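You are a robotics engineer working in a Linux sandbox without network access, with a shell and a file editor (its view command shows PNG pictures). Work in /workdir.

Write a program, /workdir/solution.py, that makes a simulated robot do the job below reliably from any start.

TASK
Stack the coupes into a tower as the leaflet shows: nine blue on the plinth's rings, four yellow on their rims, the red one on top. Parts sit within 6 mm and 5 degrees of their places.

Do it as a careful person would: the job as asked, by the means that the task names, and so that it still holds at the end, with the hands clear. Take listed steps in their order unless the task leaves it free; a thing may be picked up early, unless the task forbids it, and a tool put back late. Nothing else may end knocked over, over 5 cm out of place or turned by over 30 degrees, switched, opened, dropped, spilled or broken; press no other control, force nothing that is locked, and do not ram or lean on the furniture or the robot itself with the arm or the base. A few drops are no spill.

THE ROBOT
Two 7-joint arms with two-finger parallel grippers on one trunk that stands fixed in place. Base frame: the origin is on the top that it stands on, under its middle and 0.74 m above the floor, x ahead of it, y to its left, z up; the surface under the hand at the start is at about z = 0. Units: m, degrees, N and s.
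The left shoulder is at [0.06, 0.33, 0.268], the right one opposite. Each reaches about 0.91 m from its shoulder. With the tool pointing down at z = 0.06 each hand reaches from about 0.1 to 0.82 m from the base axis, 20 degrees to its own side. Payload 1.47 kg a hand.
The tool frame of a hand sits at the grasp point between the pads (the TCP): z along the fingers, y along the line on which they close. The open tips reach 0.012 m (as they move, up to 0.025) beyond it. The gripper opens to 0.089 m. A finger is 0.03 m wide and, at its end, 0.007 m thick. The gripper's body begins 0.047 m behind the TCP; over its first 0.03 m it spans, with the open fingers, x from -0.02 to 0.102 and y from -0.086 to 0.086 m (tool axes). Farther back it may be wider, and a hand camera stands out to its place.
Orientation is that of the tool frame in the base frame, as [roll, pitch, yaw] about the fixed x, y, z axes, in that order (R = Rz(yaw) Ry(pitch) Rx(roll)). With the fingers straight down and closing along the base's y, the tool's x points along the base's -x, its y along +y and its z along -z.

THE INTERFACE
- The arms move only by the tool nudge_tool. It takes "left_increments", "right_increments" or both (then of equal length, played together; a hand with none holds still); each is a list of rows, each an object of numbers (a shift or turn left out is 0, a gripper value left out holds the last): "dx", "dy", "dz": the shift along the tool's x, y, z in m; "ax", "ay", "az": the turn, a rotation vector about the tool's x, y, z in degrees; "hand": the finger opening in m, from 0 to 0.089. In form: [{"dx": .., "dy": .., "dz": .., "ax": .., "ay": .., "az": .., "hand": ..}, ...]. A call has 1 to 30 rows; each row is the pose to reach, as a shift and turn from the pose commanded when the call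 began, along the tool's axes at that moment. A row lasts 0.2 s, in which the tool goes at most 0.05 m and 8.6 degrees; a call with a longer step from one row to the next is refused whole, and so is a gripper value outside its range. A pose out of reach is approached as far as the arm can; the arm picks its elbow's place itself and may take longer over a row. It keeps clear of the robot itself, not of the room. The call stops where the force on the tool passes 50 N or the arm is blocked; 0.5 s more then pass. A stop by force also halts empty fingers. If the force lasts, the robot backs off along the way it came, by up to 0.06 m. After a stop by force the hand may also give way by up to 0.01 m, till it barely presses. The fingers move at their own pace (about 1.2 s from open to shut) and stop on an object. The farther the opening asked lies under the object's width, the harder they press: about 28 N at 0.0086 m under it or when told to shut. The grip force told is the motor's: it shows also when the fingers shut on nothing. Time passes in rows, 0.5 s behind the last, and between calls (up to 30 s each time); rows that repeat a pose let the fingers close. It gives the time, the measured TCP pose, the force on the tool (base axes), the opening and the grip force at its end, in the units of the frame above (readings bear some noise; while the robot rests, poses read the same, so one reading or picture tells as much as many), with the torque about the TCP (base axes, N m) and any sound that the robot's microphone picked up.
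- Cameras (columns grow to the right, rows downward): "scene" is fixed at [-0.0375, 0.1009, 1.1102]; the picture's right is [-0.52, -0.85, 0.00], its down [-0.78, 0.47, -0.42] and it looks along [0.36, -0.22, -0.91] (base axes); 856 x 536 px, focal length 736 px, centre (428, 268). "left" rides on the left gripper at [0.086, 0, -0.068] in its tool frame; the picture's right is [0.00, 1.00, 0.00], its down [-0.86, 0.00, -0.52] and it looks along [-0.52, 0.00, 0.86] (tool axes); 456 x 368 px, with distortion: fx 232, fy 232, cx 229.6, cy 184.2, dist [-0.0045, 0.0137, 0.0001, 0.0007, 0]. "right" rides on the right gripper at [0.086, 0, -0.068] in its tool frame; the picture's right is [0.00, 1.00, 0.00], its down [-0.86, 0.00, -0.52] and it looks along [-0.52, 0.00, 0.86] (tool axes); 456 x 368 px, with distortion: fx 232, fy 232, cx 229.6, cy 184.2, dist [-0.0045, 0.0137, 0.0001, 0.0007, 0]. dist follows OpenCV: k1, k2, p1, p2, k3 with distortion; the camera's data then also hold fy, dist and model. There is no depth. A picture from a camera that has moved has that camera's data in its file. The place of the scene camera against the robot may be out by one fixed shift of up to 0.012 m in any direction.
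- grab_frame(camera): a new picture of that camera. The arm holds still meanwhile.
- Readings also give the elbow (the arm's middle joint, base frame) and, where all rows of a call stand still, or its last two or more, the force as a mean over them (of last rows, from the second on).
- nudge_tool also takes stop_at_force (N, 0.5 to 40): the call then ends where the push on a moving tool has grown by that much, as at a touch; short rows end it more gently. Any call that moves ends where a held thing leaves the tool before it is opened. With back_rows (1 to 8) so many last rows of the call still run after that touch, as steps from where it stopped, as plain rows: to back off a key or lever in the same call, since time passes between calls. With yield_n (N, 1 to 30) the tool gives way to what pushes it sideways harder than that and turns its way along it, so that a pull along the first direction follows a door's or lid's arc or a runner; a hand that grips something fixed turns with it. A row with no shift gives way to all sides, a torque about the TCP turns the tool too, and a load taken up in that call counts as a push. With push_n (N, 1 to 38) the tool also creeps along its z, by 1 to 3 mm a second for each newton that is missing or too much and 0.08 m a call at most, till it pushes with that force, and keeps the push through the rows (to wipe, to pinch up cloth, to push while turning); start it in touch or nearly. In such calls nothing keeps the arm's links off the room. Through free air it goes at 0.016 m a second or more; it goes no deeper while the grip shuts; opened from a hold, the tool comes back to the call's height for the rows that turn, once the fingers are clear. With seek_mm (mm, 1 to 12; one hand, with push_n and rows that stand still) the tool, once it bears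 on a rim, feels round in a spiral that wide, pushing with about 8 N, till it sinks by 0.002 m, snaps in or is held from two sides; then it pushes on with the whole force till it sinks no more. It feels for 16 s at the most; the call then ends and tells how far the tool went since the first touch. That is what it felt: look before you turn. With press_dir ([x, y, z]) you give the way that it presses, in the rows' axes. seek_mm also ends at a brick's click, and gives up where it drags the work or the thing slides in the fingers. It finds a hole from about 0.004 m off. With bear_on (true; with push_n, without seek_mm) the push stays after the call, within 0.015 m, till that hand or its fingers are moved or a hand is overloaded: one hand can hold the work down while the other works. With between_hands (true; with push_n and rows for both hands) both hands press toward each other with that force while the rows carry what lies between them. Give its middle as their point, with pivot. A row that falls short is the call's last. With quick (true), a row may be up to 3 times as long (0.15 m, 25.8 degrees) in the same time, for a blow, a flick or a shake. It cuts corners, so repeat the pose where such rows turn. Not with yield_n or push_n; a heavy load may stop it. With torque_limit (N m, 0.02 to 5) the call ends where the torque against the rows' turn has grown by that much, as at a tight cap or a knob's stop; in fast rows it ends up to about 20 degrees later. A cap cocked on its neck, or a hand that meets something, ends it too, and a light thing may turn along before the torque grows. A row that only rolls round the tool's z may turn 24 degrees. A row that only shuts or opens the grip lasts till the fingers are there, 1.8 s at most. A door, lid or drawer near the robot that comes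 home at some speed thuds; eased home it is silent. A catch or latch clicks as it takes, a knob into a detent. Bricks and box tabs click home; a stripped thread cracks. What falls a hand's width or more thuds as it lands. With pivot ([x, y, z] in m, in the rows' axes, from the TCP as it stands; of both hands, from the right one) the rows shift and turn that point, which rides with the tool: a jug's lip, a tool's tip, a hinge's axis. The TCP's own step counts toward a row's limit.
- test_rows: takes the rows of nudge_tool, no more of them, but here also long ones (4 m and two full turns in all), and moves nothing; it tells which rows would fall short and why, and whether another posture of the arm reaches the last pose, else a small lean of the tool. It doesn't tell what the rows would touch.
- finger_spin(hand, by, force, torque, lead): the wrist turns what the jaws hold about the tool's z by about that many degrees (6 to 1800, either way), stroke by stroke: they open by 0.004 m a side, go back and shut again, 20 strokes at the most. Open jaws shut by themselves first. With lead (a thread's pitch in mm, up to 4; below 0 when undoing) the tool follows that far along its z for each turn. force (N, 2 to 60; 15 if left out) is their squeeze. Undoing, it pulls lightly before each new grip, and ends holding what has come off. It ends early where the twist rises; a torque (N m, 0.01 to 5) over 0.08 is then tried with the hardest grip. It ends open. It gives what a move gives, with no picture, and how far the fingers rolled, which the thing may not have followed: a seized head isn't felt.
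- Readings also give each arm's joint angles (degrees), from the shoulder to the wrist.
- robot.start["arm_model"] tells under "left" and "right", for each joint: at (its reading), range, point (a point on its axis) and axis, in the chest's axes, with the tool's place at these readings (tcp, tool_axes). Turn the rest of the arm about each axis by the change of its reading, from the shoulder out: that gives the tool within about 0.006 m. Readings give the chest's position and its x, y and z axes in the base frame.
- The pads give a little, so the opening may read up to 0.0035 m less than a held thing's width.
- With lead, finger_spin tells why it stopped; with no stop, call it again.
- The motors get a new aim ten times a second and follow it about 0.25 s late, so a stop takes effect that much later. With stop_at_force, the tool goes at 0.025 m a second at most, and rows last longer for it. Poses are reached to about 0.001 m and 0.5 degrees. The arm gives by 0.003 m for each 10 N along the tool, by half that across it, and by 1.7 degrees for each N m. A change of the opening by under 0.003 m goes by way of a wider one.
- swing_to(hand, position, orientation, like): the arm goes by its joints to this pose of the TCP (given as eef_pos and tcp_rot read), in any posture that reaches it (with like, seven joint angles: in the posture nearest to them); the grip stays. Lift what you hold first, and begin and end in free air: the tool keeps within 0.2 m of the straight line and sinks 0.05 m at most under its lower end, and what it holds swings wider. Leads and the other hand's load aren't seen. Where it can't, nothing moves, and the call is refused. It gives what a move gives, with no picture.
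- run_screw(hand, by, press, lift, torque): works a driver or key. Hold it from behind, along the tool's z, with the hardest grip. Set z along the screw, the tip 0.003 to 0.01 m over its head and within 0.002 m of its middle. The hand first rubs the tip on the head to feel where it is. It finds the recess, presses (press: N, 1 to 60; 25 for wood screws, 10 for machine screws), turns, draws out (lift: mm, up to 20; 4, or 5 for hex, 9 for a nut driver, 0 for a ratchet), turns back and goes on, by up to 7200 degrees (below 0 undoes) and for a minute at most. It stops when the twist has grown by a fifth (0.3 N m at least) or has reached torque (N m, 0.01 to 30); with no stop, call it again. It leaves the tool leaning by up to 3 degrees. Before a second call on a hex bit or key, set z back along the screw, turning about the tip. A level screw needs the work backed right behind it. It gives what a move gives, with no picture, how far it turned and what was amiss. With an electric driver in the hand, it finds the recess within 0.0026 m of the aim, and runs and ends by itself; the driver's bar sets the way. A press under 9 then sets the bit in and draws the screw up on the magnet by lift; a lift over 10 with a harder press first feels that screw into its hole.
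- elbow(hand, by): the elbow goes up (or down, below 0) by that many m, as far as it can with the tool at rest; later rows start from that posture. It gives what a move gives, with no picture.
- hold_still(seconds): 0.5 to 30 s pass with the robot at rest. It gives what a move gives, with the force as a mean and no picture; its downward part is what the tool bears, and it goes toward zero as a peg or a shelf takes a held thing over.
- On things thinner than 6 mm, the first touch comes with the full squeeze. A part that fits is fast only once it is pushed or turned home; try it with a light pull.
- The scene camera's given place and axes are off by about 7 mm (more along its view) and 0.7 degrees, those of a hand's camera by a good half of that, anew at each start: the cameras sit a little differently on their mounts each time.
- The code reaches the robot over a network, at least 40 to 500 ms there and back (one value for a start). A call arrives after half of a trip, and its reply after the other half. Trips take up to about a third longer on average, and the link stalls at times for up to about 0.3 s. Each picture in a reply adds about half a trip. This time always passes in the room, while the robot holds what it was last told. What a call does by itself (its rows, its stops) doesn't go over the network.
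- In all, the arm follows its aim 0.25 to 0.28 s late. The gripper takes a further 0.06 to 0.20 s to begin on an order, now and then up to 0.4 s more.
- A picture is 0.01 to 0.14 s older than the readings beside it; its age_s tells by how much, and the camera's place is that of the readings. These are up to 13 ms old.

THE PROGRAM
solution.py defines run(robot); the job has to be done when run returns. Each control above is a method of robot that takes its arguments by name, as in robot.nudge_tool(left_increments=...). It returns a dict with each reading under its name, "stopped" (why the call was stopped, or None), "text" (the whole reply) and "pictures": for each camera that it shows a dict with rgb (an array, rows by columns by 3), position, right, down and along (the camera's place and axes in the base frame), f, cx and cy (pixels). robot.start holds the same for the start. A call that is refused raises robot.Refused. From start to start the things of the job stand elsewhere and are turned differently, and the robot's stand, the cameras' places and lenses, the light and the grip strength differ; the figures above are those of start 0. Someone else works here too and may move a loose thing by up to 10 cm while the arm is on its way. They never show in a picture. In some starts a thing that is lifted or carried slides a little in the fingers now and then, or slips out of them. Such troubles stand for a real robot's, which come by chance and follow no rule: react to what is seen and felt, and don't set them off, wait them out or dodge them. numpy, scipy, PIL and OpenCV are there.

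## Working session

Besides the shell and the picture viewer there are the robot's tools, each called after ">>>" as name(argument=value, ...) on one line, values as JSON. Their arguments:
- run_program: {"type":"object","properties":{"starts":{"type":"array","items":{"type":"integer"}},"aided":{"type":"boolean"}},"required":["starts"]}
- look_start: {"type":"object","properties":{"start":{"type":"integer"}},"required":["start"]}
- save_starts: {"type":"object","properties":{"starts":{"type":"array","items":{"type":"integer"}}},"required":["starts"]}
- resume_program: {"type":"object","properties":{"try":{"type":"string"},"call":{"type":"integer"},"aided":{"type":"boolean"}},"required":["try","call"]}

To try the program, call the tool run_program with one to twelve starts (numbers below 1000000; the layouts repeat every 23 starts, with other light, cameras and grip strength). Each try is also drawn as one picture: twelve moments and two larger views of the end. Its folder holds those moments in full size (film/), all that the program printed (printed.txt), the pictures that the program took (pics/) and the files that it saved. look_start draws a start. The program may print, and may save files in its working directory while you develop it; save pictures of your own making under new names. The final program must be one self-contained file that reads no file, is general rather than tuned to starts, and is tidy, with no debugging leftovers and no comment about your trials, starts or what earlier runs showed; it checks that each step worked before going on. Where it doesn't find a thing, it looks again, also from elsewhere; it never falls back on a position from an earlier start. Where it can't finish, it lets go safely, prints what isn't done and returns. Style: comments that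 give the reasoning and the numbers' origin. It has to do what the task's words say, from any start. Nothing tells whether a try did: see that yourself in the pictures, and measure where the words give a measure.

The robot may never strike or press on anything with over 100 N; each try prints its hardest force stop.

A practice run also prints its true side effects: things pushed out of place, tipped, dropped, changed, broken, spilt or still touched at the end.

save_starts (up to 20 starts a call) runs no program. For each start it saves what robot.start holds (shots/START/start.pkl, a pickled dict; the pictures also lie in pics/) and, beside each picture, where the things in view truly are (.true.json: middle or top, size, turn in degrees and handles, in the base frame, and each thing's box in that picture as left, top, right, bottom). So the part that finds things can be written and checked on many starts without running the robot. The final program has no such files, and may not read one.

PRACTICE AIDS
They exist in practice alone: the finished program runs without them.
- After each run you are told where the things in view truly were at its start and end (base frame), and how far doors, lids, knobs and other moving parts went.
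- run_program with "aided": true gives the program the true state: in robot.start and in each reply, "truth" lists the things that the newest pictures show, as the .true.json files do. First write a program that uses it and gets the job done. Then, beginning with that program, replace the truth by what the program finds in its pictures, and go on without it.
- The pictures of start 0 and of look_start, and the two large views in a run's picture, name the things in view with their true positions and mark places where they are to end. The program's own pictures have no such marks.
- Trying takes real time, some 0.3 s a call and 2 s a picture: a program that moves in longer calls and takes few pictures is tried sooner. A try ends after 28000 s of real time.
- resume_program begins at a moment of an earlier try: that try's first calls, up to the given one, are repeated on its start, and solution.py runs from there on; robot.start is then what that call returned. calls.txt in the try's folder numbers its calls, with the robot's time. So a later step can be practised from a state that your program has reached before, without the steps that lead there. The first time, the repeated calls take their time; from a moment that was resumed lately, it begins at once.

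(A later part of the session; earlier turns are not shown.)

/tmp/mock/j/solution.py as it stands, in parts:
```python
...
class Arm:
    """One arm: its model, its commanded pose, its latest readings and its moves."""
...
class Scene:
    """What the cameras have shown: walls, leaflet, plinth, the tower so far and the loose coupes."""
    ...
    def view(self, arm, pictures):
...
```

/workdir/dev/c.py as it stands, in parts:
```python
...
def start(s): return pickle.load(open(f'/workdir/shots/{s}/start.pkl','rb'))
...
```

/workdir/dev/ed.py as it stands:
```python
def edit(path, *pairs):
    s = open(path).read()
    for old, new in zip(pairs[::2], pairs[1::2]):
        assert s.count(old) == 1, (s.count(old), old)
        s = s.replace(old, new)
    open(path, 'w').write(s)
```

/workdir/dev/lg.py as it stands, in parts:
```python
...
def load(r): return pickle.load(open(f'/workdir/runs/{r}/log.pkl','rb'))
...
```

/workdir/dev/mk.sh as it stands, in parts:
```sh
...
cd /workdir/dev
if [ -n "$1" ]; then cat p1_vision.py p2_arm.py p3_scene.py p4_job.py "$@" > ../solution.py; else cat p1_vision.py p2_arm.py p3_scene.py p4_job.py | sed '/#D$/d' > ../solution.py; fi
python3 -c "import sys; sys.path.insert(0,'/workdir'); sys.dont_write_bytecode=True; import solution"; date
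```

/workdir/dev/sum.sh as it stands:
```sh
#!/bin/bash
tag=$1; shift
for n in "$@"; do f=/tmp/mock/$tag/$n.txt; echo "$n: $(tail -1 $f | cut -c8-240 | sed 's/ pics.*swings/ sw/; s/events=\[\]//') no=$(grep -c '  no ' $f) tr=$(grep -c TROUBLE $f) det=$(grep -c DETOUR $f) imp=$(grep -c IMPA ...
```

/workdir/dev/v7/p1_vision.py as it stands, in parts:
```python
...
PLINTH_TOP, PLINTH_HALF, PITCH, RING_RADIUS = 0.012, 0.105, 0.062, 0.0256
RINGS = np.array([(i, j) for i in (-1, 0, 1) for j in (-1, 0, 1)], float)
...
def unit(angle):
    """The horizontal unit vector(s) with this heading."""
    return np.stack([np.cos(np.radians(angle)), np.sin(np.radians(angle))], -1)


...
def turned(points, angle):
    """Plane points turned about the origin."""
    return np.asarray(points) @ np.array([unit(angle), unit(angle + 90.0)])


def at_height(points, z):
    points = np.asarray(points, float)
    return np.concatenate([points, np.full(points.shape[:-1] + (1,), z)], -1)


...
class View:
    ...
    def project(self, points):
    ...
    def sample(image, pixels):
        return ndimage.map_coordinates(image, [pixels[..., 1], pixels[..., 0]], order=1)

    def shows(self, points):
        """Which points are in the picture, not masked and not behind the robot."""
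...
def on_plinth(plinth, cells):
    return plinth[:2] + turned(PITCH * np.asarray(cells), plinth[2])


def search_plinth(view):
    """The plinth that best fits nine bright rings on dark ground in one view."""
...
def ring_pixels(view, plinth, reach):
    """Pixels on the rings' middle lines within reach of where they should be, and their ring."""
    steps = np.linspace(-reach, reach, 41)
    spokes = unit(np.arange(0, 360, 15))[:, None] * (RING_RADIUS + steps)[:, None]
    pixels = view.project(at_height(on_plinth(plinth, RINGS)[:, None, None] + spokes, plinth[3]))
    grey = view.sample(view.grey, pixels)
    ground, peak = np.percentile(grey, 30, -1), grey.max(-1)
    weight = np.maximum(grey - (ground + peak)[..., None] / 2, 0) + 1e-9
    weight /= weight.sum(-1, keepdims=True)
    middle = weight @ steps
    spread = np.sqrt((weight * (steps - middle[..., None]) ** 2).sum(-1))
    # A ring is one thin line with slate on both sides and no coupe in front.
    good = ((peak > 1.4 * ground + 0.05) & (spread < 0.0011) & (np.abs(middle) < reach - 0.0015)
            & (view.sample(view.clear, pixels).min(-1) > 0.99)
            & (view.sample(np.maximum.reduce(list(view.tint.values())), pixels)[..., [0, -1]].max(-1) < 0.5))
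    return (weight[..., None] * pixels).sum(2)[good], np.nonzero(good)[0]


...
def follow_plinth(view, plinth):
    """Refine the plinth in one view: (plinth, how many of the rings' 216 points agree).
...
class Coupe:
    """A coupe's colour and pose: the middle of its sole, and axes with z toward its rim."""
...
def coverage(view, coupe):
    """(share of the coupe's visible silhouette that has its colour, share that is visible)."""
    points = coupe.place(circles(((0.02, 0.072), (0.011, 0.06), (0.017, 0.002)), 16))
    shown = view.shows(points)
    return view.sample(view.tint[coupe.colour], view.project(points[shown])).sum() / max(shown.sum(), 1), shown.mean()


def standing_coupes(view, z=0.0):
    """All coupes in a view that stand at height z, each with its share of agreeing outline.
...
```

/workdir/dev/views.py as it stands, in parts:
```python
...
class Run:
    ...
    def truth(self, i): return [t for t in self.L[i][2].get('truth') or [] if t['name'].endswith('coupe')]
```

View /workdir/dev/z.png

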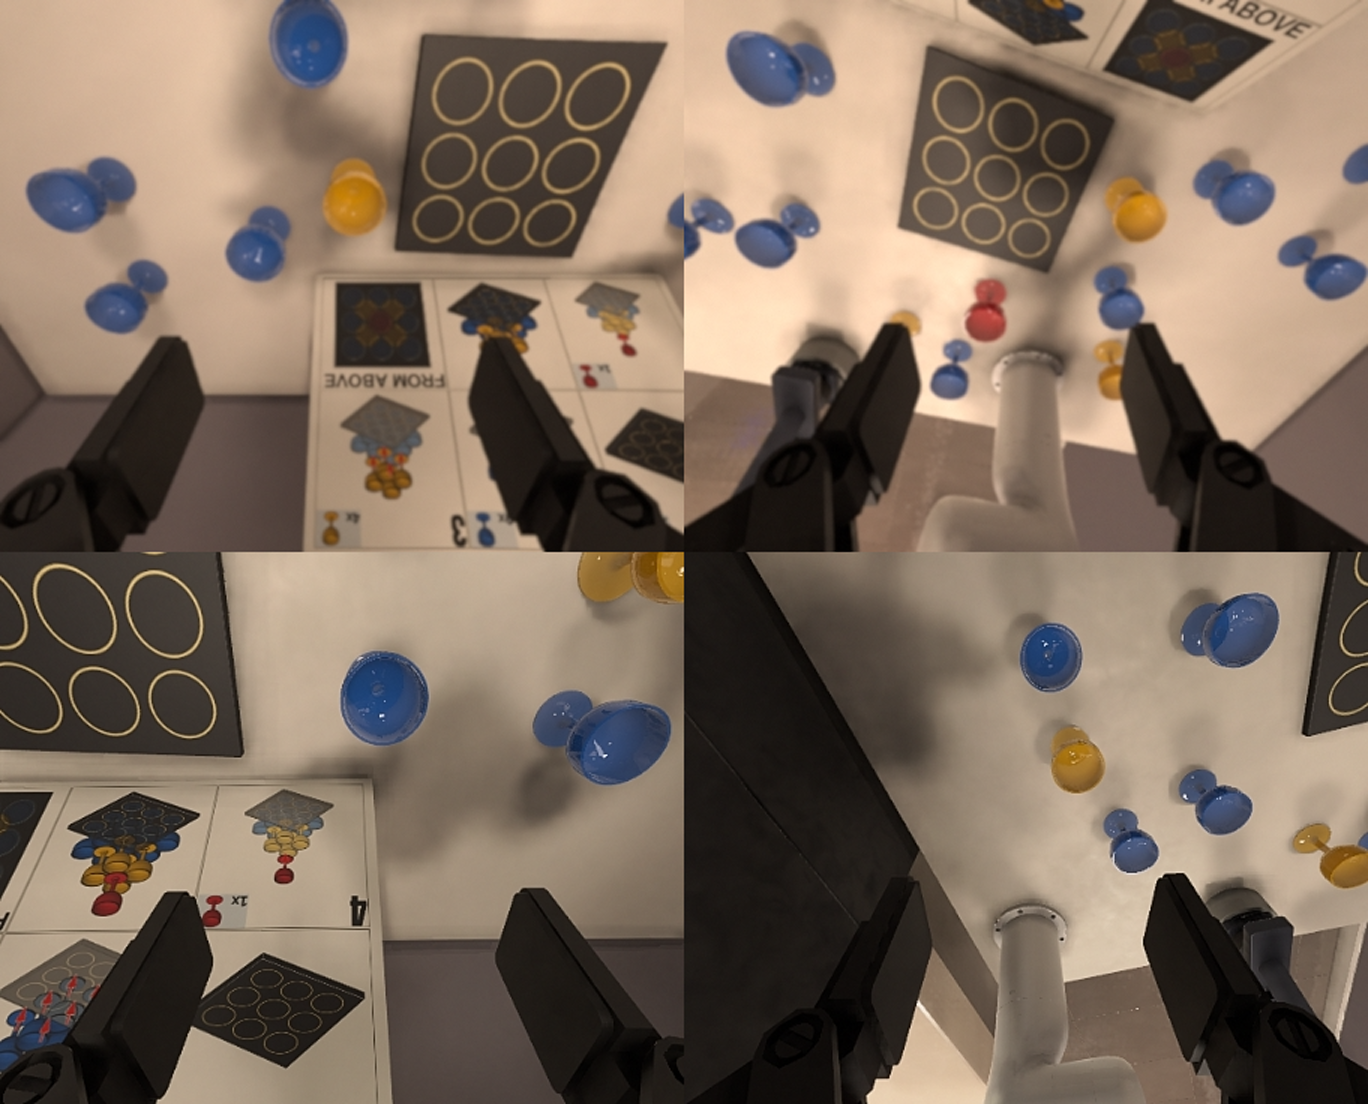

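>>> save_starts(starts=[300,301,302,303,304,305,306,307,308,309,310,311,312,313,314,315,316,317,318,319])

```text
shots/300: start.pkl, pics/000_scene.true.json, pics/000_right.true.json, pics/000_left.true.json
shots/301: start.pkl, pics/000_scene.true.json, pics/000_right.true.json, pics/000_left.true.json
shots/302: start.pkl, pics/000_scene.true.json, pics/000_right.true.json, pics/000_left.true.json
shots/303: start.pkl, pics/000_scene.true.json, pics/000_right.true.json, pics/000_left.true.json
shots/304: start.pkl, pics/000_scene.true.json, pics/000_right.true.json, pics/000_left.true.json
shots/305: start.pkl, pics/000_scene.true.json, pics/000_right.true.json, pics/000_left.true.json
shots/306: start.pkl, pics/000_scene.true.json, pics/000_right.true.json, pics/000_left.true.json
shots/307: start.pkl, pics/000_scene.true.json, pics/000_right.true.json, pics/000_left.true.json
shots/308: start.pkl, pics/000_scene.true.json, pics/000_right.true.json, pics/000_left.true.json
shots/309: start.pkl, pics/000_scene.true.json, pics/000_right.true.json, pics/000_left.true.json
shots/310: start.pkl, pics/000_scene.true.json, pics/000_right.true.json, pics/000_left.true.json
shots/311: start.pkl, pics/000_scene.true.json, pics/000_right.true.json, pics/000_left.true.json
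shots/312: start.pkl, pics/000_scene.true.json, pics/000_right.true.json, pics/000_left.true.json
shots/313: start.pkl, pics/000_scene.true.json, pics/000_right.true.json, pics/000_left.true.json
shots/314: start.pkl, pics/000_scene.true.json, pics/000_right.true.json, pics/000_left.true.json
shots/315: start.pkl, pics/000_scene.true.json, pics/000_right.true.json, pics/000_left.true.json
shots/316: start.pkl, pics/000_scene.true.json, pics/000_right.true.json, pics/000_left.true.json
shots/317: start.pkl, pics/000_scene.true.json, pics/000_right.true.json, pics/000_left.true.json
shots/318: start.pkl, pics/000_scene.true.json, pics/000_right.true.json, pics/000_left.true.json
shots/319: start.pkl, pics/000_scene.true.json, pics/000_right.true.json, pics/000_left.true.json
```

>>> save_starts(starts=[320,321,322,323,324,325,326,327,328,329,330,331,332,333,334,335,336,337,338,339])

```text
shots/320: start.pkl, pics/000_scene.true.json, pics/000_right.true.json, pics/000_left.true.json
shots/321: start.pkl, pics/000_scene.true.json, pics/000_right.true.json, pics/000_left.true.json
shots/322: start.pkl, pics/000_scene.true.json, pics/000_right.true.json, pics/000_left.true.json
shots/323: start.pkl, pics/000_scene.true.json, pics/000_right.true.json, pics/000_left.true.json
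shots/324: start.pkl, pics/000_scene.true.json, pics/000_right.true.json, pics/000_left.true.json
shots/325: start.pkl, pics/000_scene.true.json, pics/000_right.true.json, pics/000_left.true.json
shots/326: start.pkl, pics/000_scene.true.json, pics/000_right.true.json, pics/000_left.true.json
shots/327: start.pkl, pics/000_scene.true.json, pics/000_right.true.json, pics/000_left.true.json
shots/328: start.pkl, pics/000_scene.true.json, pics/000_right.true.json, pics/000_left.true.json
shots/329: start.pkl, pics/000_scene.true.json, pics/000_right.true.json, pics/000_left.true.json
shots/330: start.pkl, pics/000_scene.true.json, pics/000_right.true.json, pics/000_left.true.json
shots/331: start.pkl, pics/000_scene.true.json, pics/000_right.true.json, pics/000_left.true.json
shots/332: start.pkl, pics/000_scene.true.json, pics/000_right.true.json, pics/000_left.true.json
shots/333: start.pkl, pics/000_scene.true.json, pics/000_right.true.json, pics/000_left.true.json
shots/334: start.pkl, pics/000_scene.true.json, pics/000_right.true.json, pics/000_left.true.json
shots/335: start.pkl, pics/000_scene.true.json, pics/000_right.true.json, pics/000_left.true.json
shots/336: start.pkl, pics/000_scene.true.json, pics/000_right.true.json, pics/000_left.true.json
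shots/337: start.pkl, pics/000_scene.true.json, pics/000_right.true.json, pics/000_left.true.json
shots/338: start.pkl, pics/000_scene.true.json, pics/000_right.true.json, pics/000_left.true.json
shots/339: start.pkl, pics/000_scene.true.json, pics/000_right.true.json, pics/000_left.true.json
```

>>> save_starts(starts=[340,341,342,343,344,345,346,347,348,349,350,351,352,353,354,355,356,357,358,359])

```text
shots/340: start.pkl, pics/000_scene.true.json, pics/000_right.true.json, pics/000_left.true.json
shots/341: start.pkl, pics/000_scene.true.json, pics/000_right.true.json, pics/000_left.true.json
shots/342: start.pkl, pics/000_scene.true.json, pics/000_right.true.json, pics/000_left.true.json
shots/343: start.pkl, pics/000_scene.true.json, pics/000_right.true.json, pics/000_left.true.json
shots/344: start.pkl, pics/000_scene.true.json, pics/000_right.true.json, pics/000_left.true.json
shots/345: start.pkl, pics/000_scene.true.json, pics/000_right.true.json, pics/000_left.true.json
shots/346: start.pkl, pics/000_scene.true.json, pics/000_right.true.json, pics/000_left.true.json
shots/347: start.pkl, pics/000_scene.true.json, pics/000_right.true.json, pics/000_left.true.json
shots/348: start.pkl, pics/000_scene.true.json, pics/000_right.true.json, pics/000_left.true.json
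shots/349: start.pkl, pics/000_scene.true.json, pics/000_right.true.json, pics/000_left.true.json
shots/350: start.pkl, pics/000_scene.true.json, pics/000_right.true.json, pics/000_left.true.json
shots/351: start.pkl, pics/000_scene.true.json, pics/000_right.true.json, pics/000_left.true.json
shots/352: start.pkl, pics/000_scene.true.json, pics/000_right.true.json, pics/000_left.true.json
shots/353: start.pkl, pics/000_scene.true.json, pics/000_right.true.json, pics/000_left.true.json
shots/354: start.pkl, pics/000_scene.true.json, pics/000_right.true.json, pics/000_left.true.json
shots/355: start.pkl, pics/000_scene.true.json, pics/000_right.true.json, pics/000_left.true.json
shots/356: start.pkl, pics/000_scene.true.json, pics/000_right.true.json, pics/000_left.true.json
shots/357: start.pkl, pics/000_scene.true.json, pics/000_right.true.json, pics/000_left.true.json
shots/358: start.pkl, pics/000_scene.true.json, pics/000_right.true.json, pics/000_left.true.json
shots/359: start.pkl, pics/000_scene.true.json, pics/000_right.true.json, pics/000_left.true.json
```

>>> save_starts(starts=[360,361,362,363,364,365,366,367,368,369,370,371,372,373,374,375,376,377,378,379])

```text
shots/360: start.pkl, pics/000_scene.true.json, pics/000_right.true.json, pics/000_left.true.json
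shots/361: start.pkl, pics/000_scene.true.json, pics/000_right.true.json, pics/000_left.true.json
shots/362: start.pkl, pics/000_scene.true.json, pics/000_right.true.json, pics/000_left.true.json
shots/363: start.pkl, pics/000_scene.true.json, pics/000_right.true.json, pics/000_left.true.json
shots/364: start.pkl, pics/000_scene.true.json, pics/000_right.true.json, pics/000_left.true.json
shots/365: start.pkl, pics/000_scene.true.json, pics/000_right.true.json, pics/000_left.true.json
shots/366: start.pkl, pics/000_scene.true.json, pics/000_right.true.json, pics/000_left.true.json
shots/367: start.pkl, pics/000_scene.true.json, pics/000_right.true.json, pics/000_left.true.json
shots/368: start.pkl, pics/000_scene.true.json, pics/000_right.true.json, pics/000_left.true.json
shots/369: start.pkl, pics/000_scene.true.json, pics/000_right.true.json, pics/000_left.true.json
shots/370: start.pkl, pics/000_scene.true.json, pics/000_right.true.json, pics/000_left.true.json
shots/371: start.pkl, pics/000_scene.true.json, pics/000_right.true.json, pics/000_left.true.json
shots/372: start.pkl, pics/000_scene.true.json, pics/000_right.true.json, pics/000_left.true.json
shots/373: start.pkl, pics/000_scene.true.json, pics/000_right.true.json, pics/000_left.true.json
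shots/374: start.pkl, pics/000_scene.true.json, pics/000_right.true.json, pics/000_left.true.json
shots/375: start.pkl, pics/000_scene.true.json, pics/000_right.true.json, pics/000_left.true.json
shots/376: start.pkl, pics/000_scene.true.json, pics/000_right.true.json, pics/000_left.true.json
shots/377: start.pkl, pics/000_scene.true.json, pics/000_right.true.json, pics/000_left.true.json
shots/378: start.pkl, pics/000_scene.true.json, pics/000_right.true.json, pics/000_left.true.json
shots/379: start.pkl, pics/000_scene.true.json, pics/000_right.true.json, pics/000_left.true.json
```

>>> save_starts(starts=[380,381,382,383,384,385,386,387,388,389,390,391,392,393,394,395,396,397,398,399])

```text
shots/380: start.pkl, pics/000_scene.true.json, pics/000_right.true.json, pics/000_left.true.json
shots/381: start.pkl, pics/000_scene.true.json, pics/000_right.true.json, pics/000_left.true.json
shots/382: start.pkl, pics/000_scene.true.json, pics/000_right.true.json, pics/000_left.true.json
shots/383: start.pkl, pics/000_scene.true.json, pics/000_right.true.json, pics/000_left.true.json
shots/384: start.pkl, pics/000_scene.true.json, pics/000_right.true.json, pics/000_left.true.json
shots/385: start.pkl, pics/000_scene.true.json, pics/000_right.true.json, pics/000_left.true.json
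shots/386: start.pkl, pics/000_scene.true.json, pics/000_right.true.json, pics/000_left.true.json
shots/387: start.pkl, pics/000_scene.true.json, pics/000_right.true.json, pics/000_left.true.json
shots/388: start.pkl, pics/000_scene.true.json, pics/000_right.true.json, pics/000_left.true.json
shots/389: start.pkl, pics/000_scene.true.json, pics/000_right.true.json, pics/000_left.true.json
shots/390: start.pkl, pics/000_scene.true.json, pics/000_right.true.json, pics/000_left.true.json
shots/391: start.pkl, pics/000_scene.true.json, pics/000_right.true.json, pics/000_left.true.json
shots/392: start.pkl, pics/000_scene.true.json, pics/000_right.true.json, pics/000_left.true.json
shots/393: start.pkl, pics/000_scene.true.json, pics/000_right.true.json, pics/000_left.true.json
shots/394: start.pkl, pics/000_scene.true.json, pics/000_right.true.json, pics/000_left.true.json
shots/395: start.pkl, pics/000_scene.true.json, pics/000_right.true.json, pics/000_left.true.json
shots/396: start.pkl, pics/000_scene.true.json, pics/000_right.true.json, pics/000_left.true.json
shots/397: start.pkl, pics/000_scene.true.json, pics/000_right.true.json, pics/000_left.true.json
shots/398: start.pkl, pics/000_scene.true.json, pics/000_right.true.json, pics/000_left.true.json
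shots/399: start.pkl, pics/000_scene.true.json, pics/000_right.true.json, pics/000_left.true.json
```

```bash
cd /workdir/dev; cat c.py; ls ../shots | wc -l; ls ../shots/300 ../shots/300/pics; cat /tmp/mock_j.txt; ./sum.sh j $(for i in $(seq 100 139); do echo f$i; done) 2>/dev/null | cut -c1-170
```

```text
import pickle,glob,cv2,numpy as np,json
from scipy.optimize import least_squares
from scipy.spatial.transform import Rotation as Rot
def K(p): return np.array([[p['f'],0,p['cx']],[0,p.get('fy',p['f']),p['cy']],[0,0,1.]])
def D(p): return np.array(p.get('dist',np.zeros(5)),float)
def Rc(p): return np.array([p['right'],p['down'],p['along']],float)
def proj(p,X):
    q=(np.asarray(X,float)-p['position'])@Rc(p).T
    return cv2.projectPoints(q.reshape(-1,3),np.zeros(3),np.zeros(3),K(p),D(p))[0].reshape(-1,2)
def rays(p,uv):
    n=cv2.undistortPoints(np.asarray(uv,float).reshape(-1,1,2),K(p),D(p)).reshape(-1,2)
    return np.c_[n,np.ones(len(n))]@Rc(p)
def onplane(p,uv,z):
    d=rays(p,uv); return p['position']+d*((z-p['position'][2])/d[:,2])[:,None]
def start(s): return pickle.load(open(f'/workdir/shots/{s}/start.pkl','rb'))
def truth(s):
    th={}
    for c in ('scene','left','right'):
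        for t in json.load(open(f'/workdir/shots/{s}/pics/000_{c}.true.json'))['things']:
            th[(t['name'],tuple(t['centre']))]=t
    return list(th.values())
def grid(ims,n):
    ims=list(ims)
    while len(ims)%n: ims.append(ims[0]*0)
    return np.vstack([np.hstack(ims[i:i+n]) for i in range(0,len(ims),n)])
163
../shots/300:
pics
start.pkl

../shots/300/pics:
000_left.json
000_left.png
000_left.true.json
000_right.json
000_right.png
000_right.true.json
000_scene.json
000_scene.png
000_scene.true.json
f100:  48 BAD done=0 worst=451.7 carries=3 t=179 sw=22 events=['held hits something at [  0.297   0.225   0.089 180.      0.     20.166] guarded=None'] cpu 13 no=0 tr=9 det=0 imp=0
f101:  19 OK  done=14 worst=0.3 carries=19 t=729 sw=54  cpu 38 no=3 tr=2 det=2 imp=0
f102:  27 OK  done=14 worst=0.3 carries=17 t=538 sw=8  cpu 30 no=4 tr=0 det=1 imp=0
f103:  34 OK  done=14 worst=0.2 carries=17 t=611 sw=39  cpu 32 no=8 tr=1 det=0 imp=0
f104:  44 OK  done=14 worst=0.3 carries=34 t=1387 sw=152  cpu 185 no=84 tr=4 det=6 imp=0
f105:  17 OK  done=14 worst=0.3 carries=18 t=617 sw=16  cpu 42 no=0 tr=1 det=1 imp=0
f106:  34 BAD done=14 worst=0.3 carries=35 t=1385 sw=108 events=['held rams support'] cpu 317 no=808 tr=5 det=2 imp=2
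f107:  6 OK  done=14 worst=0.3 carries=31 t=1268 sw=112  cpu 99 no=54 tr=3 det=4 imp=3
f108:  0 OK  done=14 worst=0.3 carries=27 t=1042 sw=100  cpu 113 no=139 tr=4 det=5 imp=0
f109:  34 OK  done=14 worst=0.3 carries=38 t=1444 sw=90  cpu 279 no=783 tr=3 det=1 imp=4
f110:  37 OK  done=14 worst=0.3 carries=49 t=1850 sw=152  cpu 343 no=1103 tr=2 det=5 imp=10
f111:  29 OK  done=14 worst=0.2 carries=17 t=648 sw=42  cpu 48 no=8 tr=1 det=0 imp=0
f112:  12 OK  done=14 worst=0.3 carries=16 t=573 sw=44  cpu 44 no=0 tr=0 det=1 imp=0
f113:  18 OK  done=14 worst=0.3 carries=21 t=755 sw=42  cpu 62 no=21 tr=1 det=1 imp=1
f114:  10 OK  done=14 worst=0.3 carries=18 t=632 sw=24  cpu 53 no=4 tr=3 det=3 imp=0
f115:  39 OK  done=14 worst=0.3 carries=19 t=661 sw=20  cpu 39 no=3 tr=2 det=2 imp=0
f116:  14 OK  done=14 worst=0.3 carries=16 t=607 sw=57  cpu 30 no=0 tr=0 det=0 imp=0
f117:  8 OK  done=14 worst=0.3 carries=29 t=1090 sw=103  cpu 76 no=41 tr=4 det=7 imp=0
f118:  24 OK  done=14 worst=0.4 carries=35 t=1264 sw=102  cpu 159 no=503 tr=4 det=7 imp=2
f119:  26 BAD done=2 worst=426.3 carries=22 t=975 sw=94 events=['held hits something at [  0.16   -0.105   0.114 180.      0.    116.996] guarded=None', 'dropped 0.026 tilt 0'] cpu 55 no=4 tr=10 det=0 imp=7
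f120:  20 OK  done=14 worst=0.4 carries=23 t=864 sw=66  cpu 45 no=2 tr=4 det=4 imp=0
f121:  17 OK  done=14 worst=0.3 carries=20 t=716 sw=17  cpu 38 no=0 tr=2 det=1 imp=1
f122:  54 OK  done=14 worst=0.3 carries=20 t=737 sw=47  cpu 44 no=0 tr=1 det=2 imp=0
f123:  0 OK  done=14 worst=0.3 carries=25 t=952 sw=81  cpu 72 no=60 tr=2 det=1 imp=0
f124:  55 BAD done=12 worst=380.8 carries=16 t=578 sw=40  cpu 60 no=49 tr=2 det=3 imp=3
f125:  28 OK  done=14 worst=0.3 carries=23 t=866 sw=64  cpu 60 no=48 tr=2 det=3 imp=0
f126:  19 OK  done=14 worst=0.3 carries=22 t=826 sw=66  cpu 72 no=122 tr=1 det=3 imp=0
f127:  32 OK  done=14 worst=0.3 carries=21 t=719 sw=21  cpu 40 no=8 tr=1 det=0 imp=0
f128:  44 OK  done=14 worst=0.4 carries=24 t=992 sw=94  cpu 57 no=18 tr=3 det=4 imp=0
f129:  34 OK  done=14 worst=0.3 carries=15 t=590 sw=58  cpu 33 no=0 tr=0 det=2 imp=0
f130:  45 OK  done=14 worst=0.3 carries=24 t=897 sw=50  cpu 70 no=39 tr=3 det=5 imp=0
f131:  29 OK  done=14 worst=0.3 carries=20 t=747 sw=46  cpu 36 no=3 tr=2 det=0 imp=0
f132:  53 BAD done=8 worst=423.6 carries=12 t=809 sw=28 events=['hand hits something at [  0.451  -0.121   0.031 180.    -55.    -76.898] guarded=None', 'hand hits something at [   0.451   -0.121    0.031  180.     - no=48 tr=8 det=1 imp=3
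f133:  32 BAD done=8 worst=390.7 carries=21 t=897 sw=38 events=['hand hits something at [   0.482   -0.16     0.03   180.      20.    -109.702] guarded=4'] cpu 110 no=159 tr=4 det=5 imp=6
f134:  49 OK  done=14 worst=0.3 carries=35 t=1298 sw=83  cpu 80 no=38 tr=1 det=1 imp=5
f135:  30 OK  done=14 worst=0.3 carries=18 t=637 sw=29  cpu 31 no=0 tr=1 det=1 imp=0
f136:  62 OK  done=14 worst=0.3 carries=18 t=636 sw=23  cpu 35 no=7 tr=1 det=1 imp=0
f137:  30 OK  done=14 worst=0.3 carries=34 t=1369 sw=54  cpu 113 no=87 tr=3 det=5 imp=7
f138:  40 OK  done=14 worst=0.4 carries=38 t=1183 sw=24  cpu 222 no=736 tr=2 det=3 imp=5
f139:  27 OK  done=14 worst=0.3 carries=51 t=1527 sw=30  cpu 237 no=893 tr=2 det=2 imp=8
f100:  48 BAD done=0 worst=451.7 carries=3 t=179 sw=22 events=['held hits something at [  0.297   0.225   0.089 180.      0.     20.166] guarded=None'] cpu 13 no=0 tr=9 d
f101:  19 OK  done=14 worst=0.3 carries=19 t=729 sw=54  cpu 38 no=3 tr=2 det=2 imp=0
f102:  27 OK  done=14 worst=0.3 carries=17 t=538 sw=8  cpu 30 no=4 tr=0 det=1 imp=0
f103:  34 OK  done=14 worst=0.2 carries=17 t=611 sw=39  cpu 32 no=8 tr=1 det=0 imp=0
f104:  44 OK  done=14 worst=0.3 carries=34 t=1387 sw=152  cpu 185 no=84 tr=4 det=6 imp=0
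f105:  17 OK  done=14 worst=0.3 carries=18 t=617 sw=16  cpu 42 no=0 tr=1 det=1 imp=0
f106:  34 BAD done=14 worst=0.3 carries=35 t=1385 sw=108 events=['held rams support'] cpu 317 no=808 tr=5 det=2 imp=2
f107:  6 OK  done=14 worst=0.3 carries=31 t=1268 sw=112  cpu 99 no=54 tr=3 det=4 imp=3
f108:  0 OK  done=14 worst=0.3 carries=27 t=1042 sw=100  cpu 113 no=139 tr=4 det=5 imp=0
f109:  34 OK  done=14 worst=0.3 carries=38 t=1444 sw=90  cpu 279 no=783 tr=3 det=1 imp=4
f110:  37 OK  done=14 worst=0.3 carries=49 t=1850 sw=152  cpu 343 no=1103 tr=2 det=5 imp=10
f111:  29 OK  done=14 worst=0.2 carries=17 t=648 sw=42  cpu 48 no=8 tr=1 det=0 imp=0
f112:  12 OK  done=14 worst=0.3 carries=16 t=573 sw=44  cpu 44 no=0 tr=0 det=1 imp=0
f113:  18 OK  done=14 worst=0.3 carries=21 t=755 sw=42  cpu 62 no=21 tr=1 det=1 imp=1
f114:  10 OK  done=14 worst=0.3 carries=18 t=632 sw=24  cpu 53 no=4 tr=3 det=3 imp=0
f115:  39 OK  done=14 worst=0.3 carries=19 t=661 sw=20  cpu 39 no=3 tr=2 det=2 imp=0
f116:  14 OK  done=14 worst=0.3 carries=16 t=607 sw=57  cpu 30 no=0 tr=0 det=0 imp=0
f117:  8 OK  done=14 worst=0.3 carries=29 t=1090 sw=103  cpu 76 no=41 tr=4 det=7 imp=0
f118:  24 OK  done=14 worst=0.4 carries=35 t=1264 sw=102  cpu 159 no=503 tr=4 det=7 imp=2
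f119:  26 BAD done=2 worst=426.3 carries=22 t=975 sw=94 events=['held hits something at [  0.16   -0.105   0.114 180.      0.    116.996] guarded=None', 'dropped 0.026 ti
f120:  20 OK  done=14 worst=0.4 carries=23 t=864 sw=66  cpu 45 no=2 tr=4 det=4 imp=0
f121:  17 OK  done=14 worst=0.3 carries=20 t=716 sw=17  cpu 38 no=0 tr=2 det=1 imp=1
f122:  54 OK  done=14 worst=0.3 carries=20 t=737 sw=47  cpu 44 no=0 tr=1 det=2 imp=0
f123:  0 OK  done=14 worst=0.3 carries=25 t=952 sw=81  cpu 72 no=60 tr=2 det=1 imp=0
f124:  55 BAD done=12 worst=380.8 carries=16 t=578 sw=40  cpu 60 no=49 tr=2 det=3 imp=3
f125:  28 OK  done=14 worst=0.3 carries=23 t=866 sw=64  cpu 60 no=48 tr=2 det=3 imp=0
f126:  19 OK  done=14 worst=0.3 carries=22 t=826 sw=66  cpu 72 no=122 tr=1 det=3 imp=0
f127:  32 OK  done=14 worst=0.3 carries=21 t=719 sw=21  cpu 40 no=8 tr=1 det=0 imp=0
f128:  44 OK  done=14 worst=0.4 carries=24 t=992 sw=94  cpu 57 no=18 tr=3 det=4 imp=0
f129:  34 OK  done=14 worst=0.3 carries=15 t=590 sw=58  cpu 33 no=0 tr=0 det=2 imp=0
f130:  45 OK  done=14 worst=0.3 carries=24 t=897 sw=50  cpu 70 no=39 tr=3 det=5 imp=0
f131:  29 OK  done=14 worst=0.3 carries=20 t=747 sw=46  cpu 36 no=3 tr=2 det=0 imp=0
f132:  53 BAD done=8 worst=423.6 carries=12 t=809 sw=28 events=['hand hits something at [  0.451  -0.121   0.031 180.    -55.    -76.898] guarded=None', 'hand hits someth
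f133:  32 BAD done=8 worst=390.7 carries=21 t=897 sw=38 events=['hand hits something at [   0.482   -0.16     0.03   180.      20.    -109.702] guarded=4'] cpu 110 no=159
f134:  49 OK  done=14 worst=0.3 carries=35 t=1298 sw=83  cpu 80 no=38 tr=1 det=1 imp=5
f135:  30 OK  done=14 worst=0.3 carries=18 t=637 sw=29  cpu 31 no=0 tr=1 det=1 imp=0
f136:  62 OK  done=14 worst=0.3 carries=18 t=636 sw=23  cpu 35 no=7 tr=1 det=1 imp=0
f137:  30 OK  done=14 worst=0.3 carries=34 t=1369 sw=54  cpu 113 no=87 tr=3 det=5 imp=7
f138:  40 OK  done=14 worst=0.4 carries=38 t=1183 sw=24  cpu 222 no=736 tr=2 det=3 imp=5
f139:  27 OK  done=14 worst=0.3 carries=51 t=1527 sw=30  cpu 237 no=893 tr=2 det=2 imp=8
```

```bash
cd /workdir/dev; cat > e.py <<'E'
from ed import edit
edit('p1_vision.py',
'''    steps = np.linspace(-reach, reach, 41)
    spokes = unit(np.arange(0, 360, 15))[:, None] * (RING_RADIUS + steps)[:, None]
    pixels = view.project(at_height(on_plinth(plinth, RINGS)[:, None, None] + spokes, plinth[3]))
    grey = view.sample(view.grey, pixels)
''',
'''    steps = np.linspace(-reach, reach, 41)
    # Blur spreads a ring's gold over 0.005 or so; each spoke's last point lies on the bare slate inside.
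    spokes = unit(np.arange(0, 360, 15))[:, None] * (RING_RADIUS + np.append(steps, -0.011))[:, None]
    pixels = view.project(at_height(on_plinth(plinth, RINGS)[:, None, None] + spokes, plinth[3]))
    pixels, inside = pixels[:, :, :-1], pixels[:, :, -1]
    grey = view.sample(view.grey, pixels)
''',
'''    good = ((peak > 1.4 * ground + 0.05) & (spread < 0.0011) & (np.abs(middle) < reach - 0.0015)
            & (view.sample(view.clear, pixels).min(-1) > 0.99)
            & (view.sample(np.maximum.reduce(list(view.tint.values())), pixels)[..., [0, -1]].max(-1) < 0.5))
''',
'''    good = ((peak > 1.3 * view.sample(view.grey, inside) + 0.04) & (peak > 1.1 * ground)
            & (spread < 0.0011) & (np.abs(middle) < reach - 0.0015) & (view.sample(view.clear, pixels).min(-1) > 0.99)
            & (view.sample(np.maximum.reduce(list(view.tint.values())), inside) < 0.5))
''')
E
cp ../solution.py /tmp/old_solution.py; python3 e.py; ./mk.sh dbg.py
cat > sv.py <<'E'
import sys, types, os, glob, pickle
sys.dont_write_bytecode=True; os.environ['OMP_NUM_THREADS']='1'
sys.path[:0]=['/workdir','/tmp']
import numpy as np, cv2, c as C, solution as S, old_solution as O
cv2.setNumThreads(1)
S.dbg=O.dbg=lambda *a: None
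CEN = [-.2,-.19,0,-.1,0,.1,.1,0,-.15,0,-.05,-.15,-.2,-.05,-.09,0,-.04,0,.1,-.1,.1,-.15,0]
def one(n):
    st=C.start(n); rob=types.SimpleNamespace(start=st); arms=[S.Arm(rob,s) for s in('left','right')]; sc=S.Scene(rob,arms)
    th=C.truth(n); pl=[t for t in th if 'plinth' in t['name']]; lf=[t for t in th if t['name']=='leaflet']
    cs=[t for t in th if t['name'].endswith('coupe')]
    out=dict(n=n, mid=sc.walls.mean()-CEN[n%23], width=np.diff(sc.walls)[0], leaf=(sc.leaflet[:2]-lf[0]['centre'][:2]) if lf else None, views=[])
    for v in sc.first_views:
        rgb=st['pictures'][v.camera]['rgb']; g=v.grey
        gm=np.hypot(cv2.Sobel(g,cv2.CV_32F,1,0),cv2.Sobel(g,cv2.CV_32F,0,1)); g2=cv2.GaussianBlur(g,(0,0),1.5); gb=np.hypot(cv2.Sobel(g2,cv2.CV_32F,1,0),cv2.Sobel(g2,cv2.CV_32F,0,1))
        top=gb>np.percentile(gb,99); sharp=np.median(cv2.dilate(gm,np.ones((3,3)))[top]/gb[top])
        flat=(gb<np.percentile(gb,30))&(g>0.5); noise=np.std((g-g2)[flat]); 
        p0=S.search_plinth(v); p,new=S.follow_plinth(v,p0); _,old=O.follow_plinth(v,p0)
        err=np.linalg.norm(p[:2]-pl[0]['centre'][:2]) if pl else np.nan
        vis=v.shows(S.at_height(S.on_plinth(np.array([*pl[0]['centre'][:2],pl[0]['yaw']]),S.RINGS*1.3),0.012)).mean() if pl else 0
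        found=[]
        for k,share in S.standing_coupes(v):
            d=[np.linalg.norm(k.sole[:2]-t['centre'][:2]) for t in cs if t['name'].startswith(k.colour)]
            behind=S.turned(k.sole[:2]-sc.leaflet[:2],-sc.leaflet[2])
            found.append((k.colour,share,min(d,default=9),bool(behind[0]>-0.02 and abs(behind[1])<0.22),np.linalg.norm(k.sole-v.position)))
        missed=[]
        for t in cs:
            k=S.Coupe(t['name'].split()[0],(*t['centre'][:2],0)); col,shown=S.coverage(v,k)
            if shown>0.99: missed.append((k.colour,col,np.linalg.norm(k.sole-v.position)))
        out['views'].append(dict(cam=v.camera,white=sc.white[v.camera],sharp=sharp,noise=noise,sat=(rgb.max(2)>=254).mean(),old=old,new=new,err=err,vis=vis,found=found,cover=missed))
    return out
if __name__=='__main__':
    from multiprocessing import Pool
    ns=sorted(int(x) for x in os.listdir('/workdir/shots'))
    pickle.dump(Pool(2).map(one,ns),open('/tmp/sv.pkl','wb'))
E
time python3 sv.py
```

```text
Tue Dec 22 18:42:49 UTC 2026
real	2m37.361s
user	4m44.282s
sys	0m20.563s
```

```bash
cd /workdir/dev; cat > sv2.py <<'E'
import pickle, numpy as np
np.set_printoptions(suppress=True,linewidth=200,precision=3)
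R=pickle.load(open('/tmp/sv.pkl','rb'))
V=[dict(v,n=r['n']) for r in R for v in r['views']]
for cams in (('scene',),('left','right')):
    W=[v for v in V if v['cam'] in cams]; print(cams)
    for k in('sharp','noise','sat'): 
        a=np.array([v[k] for v in W]); print(' ',k,np.nanpercentile(a,[0,2,10,50,90,98,100]), 'low',[(W[i]['n'],W[i]['cam'][0]) for i in np.argsort(a)[:6]],'high',[(W[i]['n'],W[i]['cam'][0]) for i in np.argsort(-a)[:6]])
    w=np.array([v['white'] for v in W]); 
    for name,a in(('bright',w.mean(1)),('b/r',w[:,2]/w[:,0]),('g/mean',2*w[:,1]/(w[:,0]+w[:,2]))): print(' ',name,np.percentile(a,[0,2,10,50,90,98,100]),'low',[(W[i]['n'],W[i]['cam'][0]) for i in np.argsort(a)[:4]],'high',[(W[i]['n'],W[i]['cam'][0]) for i in np.argsort(-a)[:4]])
    full=[v for v in W if v['vis']==1]; print('  fully visible',len(full),'old pass',sum(v['old']>150 for v in full),'new pass',sum(v['new']>150 for v in full))
    print('  new fails',[(v['n'],v['cam'][0],v['old'],v['new'],round(v['err'],3)) for v in full if v['new']<=150])
    wrong=[v for v in W if not v['err']<0.035]; print('  wrong places: top counts',sorted([(v['new'],v['old'],v['n'],v['cam'][0],round(v['err'],3)) for v in wrong])[::-1][:8])
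    cov=[(round(c[1],2),c[0],v['n'],v['cam'][0],round(c[2],2)) for v in W for c in v['cover']]; print('  coverage lowest',sorted(cov)[:8], len(cov))
    if 'left' in cams:
        F=[(f,v) for v in W for f in v['found'] if not f[3]]
        print('  false',sorted([(round(f[1],2),f[0],round(f[2],3),v['n'],v['cam'][0]) for f,v in F if f[2]>0.025 and f[1]>0.45])[::-1][:15])
        sh=np.array([f[1] for f,v in F if f[2]<0.025]); print('  true shares',np.percentile(sh,[1,5,10,25,50]),len(sh))
print('starts with no pass old',sum(all(v['old']<=150 for v in r['views']) for r in R),'new',[(r['n'],max(v['new'] for v in r['views'])) for r in R if all(v['new']<=150 for v in r['views'])])
m=np.array([r['mid'] for r in R]); print('mid err',np.percentile(abs(m),[50,90,98,100]),[(r['n'],round(r['mid'],3),round(r['width'],3)) for r in R if abs(r['mid'])+(r['width']-1.24)/2>0.02])
l=np.array([r['leaf'] for r in R if r['leaf'] is not None]); print('leaf',np.percentile(l,[0,2,50,98,100],axis=0))
E
python3 sv2.py
```

```text
('scene',)
  sharp [2.211 2.247 2.335 2.538 2.799 2.874 3.027] low [(369, 's'), (312, 's'), (16, 's'), (13, 's'), (350, 's'), (351, 's')] high [(5, 's'), (337, 's'), (320, 's'), (308, 's'), (314, 's'), (62, 's')]
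  noise [0.004 0.005 0.007 0.011 0.015 0.017 0.021] low [(396, 's'), (27, 's'), (342, 's'), (310, 's'), (61, 's'), (395, 's')] high [(327, 's'), (392, 's'), (58, 's'), (308, 's'), (2, 's'), (56, 's')]
  sat [0.    0.    0.    0.006 0.075 0.171 0.273] low [(17, 's'), (360, 's'), (343, 's'), (319, 's'), (59, 's'), (364, 's')] high [(393, 's'), (395, 's'), (310, 's'), (6, 's'), (371, 's'), (42, 's')]
  bright [139.333 159.493 172.067 192.    202.333 211.507 220.333] low [(343, 's'), (332, 's'), (364, 's'), (329, 's')] high [(354, 's'), (331, 's'), (317, 's'), (393, 's')]
  b/r [0.701 0.77  0.82  0.887 0.961 1.019 1.085] low [(6, 's'), (388, 's'), (323, 's'), (315, 's')] high [(22, 's'), (375, 's'), (320, 's'), (329, 's')]
  g/mean [0.959 0.972 0.982 0.997 1.011 1.024 1.029] low [(6, 's'), (394, 's'), (311, 's'), (42, 's')] high [(343, 's'), (331, 's'), (61, 's'), (398, 's')]
  fully visible 129 old pass 126 new pass 129
  new fails []
  wrong places: top counts [(130, 128, 24, 's', np.float64(0.054)), (88, 99, 300, 's', np.float64(0.072))]
  coverage lowest [(np.float64(0.0), 'blue', 333, 's', np.float64(0.77)), (np.float64(0.0), 'yellow', 319, 's', np.float64(0.88)), (np.float64(0.14), 'blue', 50, 's', np.float64(0.79)), (np.float64(0.31), 'yellow', 332, 's', np.float64(0.79)), (np.float64(0.32), 'yellow', 369, 's', np.float64(1.07)), (np.float64(0.33), 'blue', 369, 's', np.float64(1.1)), (np.float64(0.34), 'yellow', 394, 's', np.float64(1.17)), (np.float64(0.35), 'blue', 319, 's', np.float64(0.95))] 1497
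('left', 'right')
  sharp [1.605 1.713 1.815 2.122 2.398 2.475 2.537] low [(354, 'l'), (4, 'l'), (309, 'r'), (39, 'r'), (13, 'l'), (348, 'l')] high [(29, 'r'), (21, 'r'), (11, 'l'), (33, 'r'), (27, 'l'), (326, 'l')]
  noise [0.003 0.004 0.005 0.008 0.013 0.018 0.02 ] low [(345, 'r'), (300, 'r'), (24, 'r'), (389, 'r'), (1, 'r'), (323, 'r')] high [(361, 'l'), (55, 'l'), (382, 'l'), (329, 'r'), (377, 'l'), (355, 'r')]
  sat [0.    0.    0.    0.    0.    0.04  0.188] low [(399, 'r'), (399, 'l'), (18, 'r'), (18, 'l'), (19, 'l'), (19, 'r')] high [(318, 'r'), (338, 'l'), (357, 'r'), (335, 'r'), (17, 'l'), (317, 'l')]
  bright [116.667 133.5   150.667 171.333 198.    211.667 222.667] low [(373, 'l'), (382, 'r'), (337, 'r'), (365, 'l')] high [(384, 'r'), (338, 'r'), (318, 'r'), (31, 'l')]
  b/r [0.749 0.789 0.82  0.875 0.948 1.02  1.1  ] low [(301, 'r'), (314, 'r'), (388, 'r'), (361, 'r')] high [(319, 'l'), (0, 'r'), (392, 'r'), (38, 'l')]
  g/mean [0.964 0.977 0.986 1.003 1.017 1.029 1.04 ] low [(334, 'r'), (354, 'l'), (308, 'r'), (320, 'r')] high [(38, 'l'), (46, 'l'), (343, 'l'), (358, 'l')]
  fully visible 15 old pass 15 new pass 15
  new fails []
  wrong places: top counts [(144, 144, 324, 'l', np.float64(0.062)), (143, 143, 15, 'r', np.float64(0.066)), (141, 141, 393, 'r', np.float64(0.065)), (141, 141, 34, 'l', np.float64(0.055)), (136, 136, 377, 'r', np.float64(0.062)), (133, 133, 332, 'l', np.float64(0.067)), (128, 128, 2, 'l', np.float64(0.063)), (127, 127, 22, 'r', np.float64(0.058))]
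  coverage lowest [(np.float64(0.75), 'red', 338, 'r', np.float64(0.58)), (np.float64(0.81), 'red', 305, 'r', np.float64(0.41)), (np.float64(0.82), 'blue', 305, 'l', np.float64(0.37)), (np.float64(0.82), 'yellow', 12, 'r', np.float64(0.49)), (np.float64(0.82), 'yellow', 305, 'r', np.float64(0.42)), (np.float64(0.84), 'blue', 12, 'r', np.float64(0.42)), (np.float64(0.84), 'blue', 338, 'r', np.float64(0.5)), (np.float64(0.85), 'blue', 329, 'l', np.float64(0.43))] 1095
  false []
  true shares [0.373 0.625 0.763 0.903 0.981] 1265
starts with no pass old 10 new [(24, 130), (27, 117), (300, 105), (333, 122), (342, 91), (343, 139), (396, 66)]
mid err [0.006 0.018 0.028 0.044] [(340, np.float64(0.02), np.float64(1.24)), (371, np.float64(-0.044), np.float64(1.24))]
leaf [[-0.112 -0.018]
 [-0.109 -0.011]
 [-0.099  0.   ]
 [-0.085  0.014]
 [-0.075  0.017]]
```

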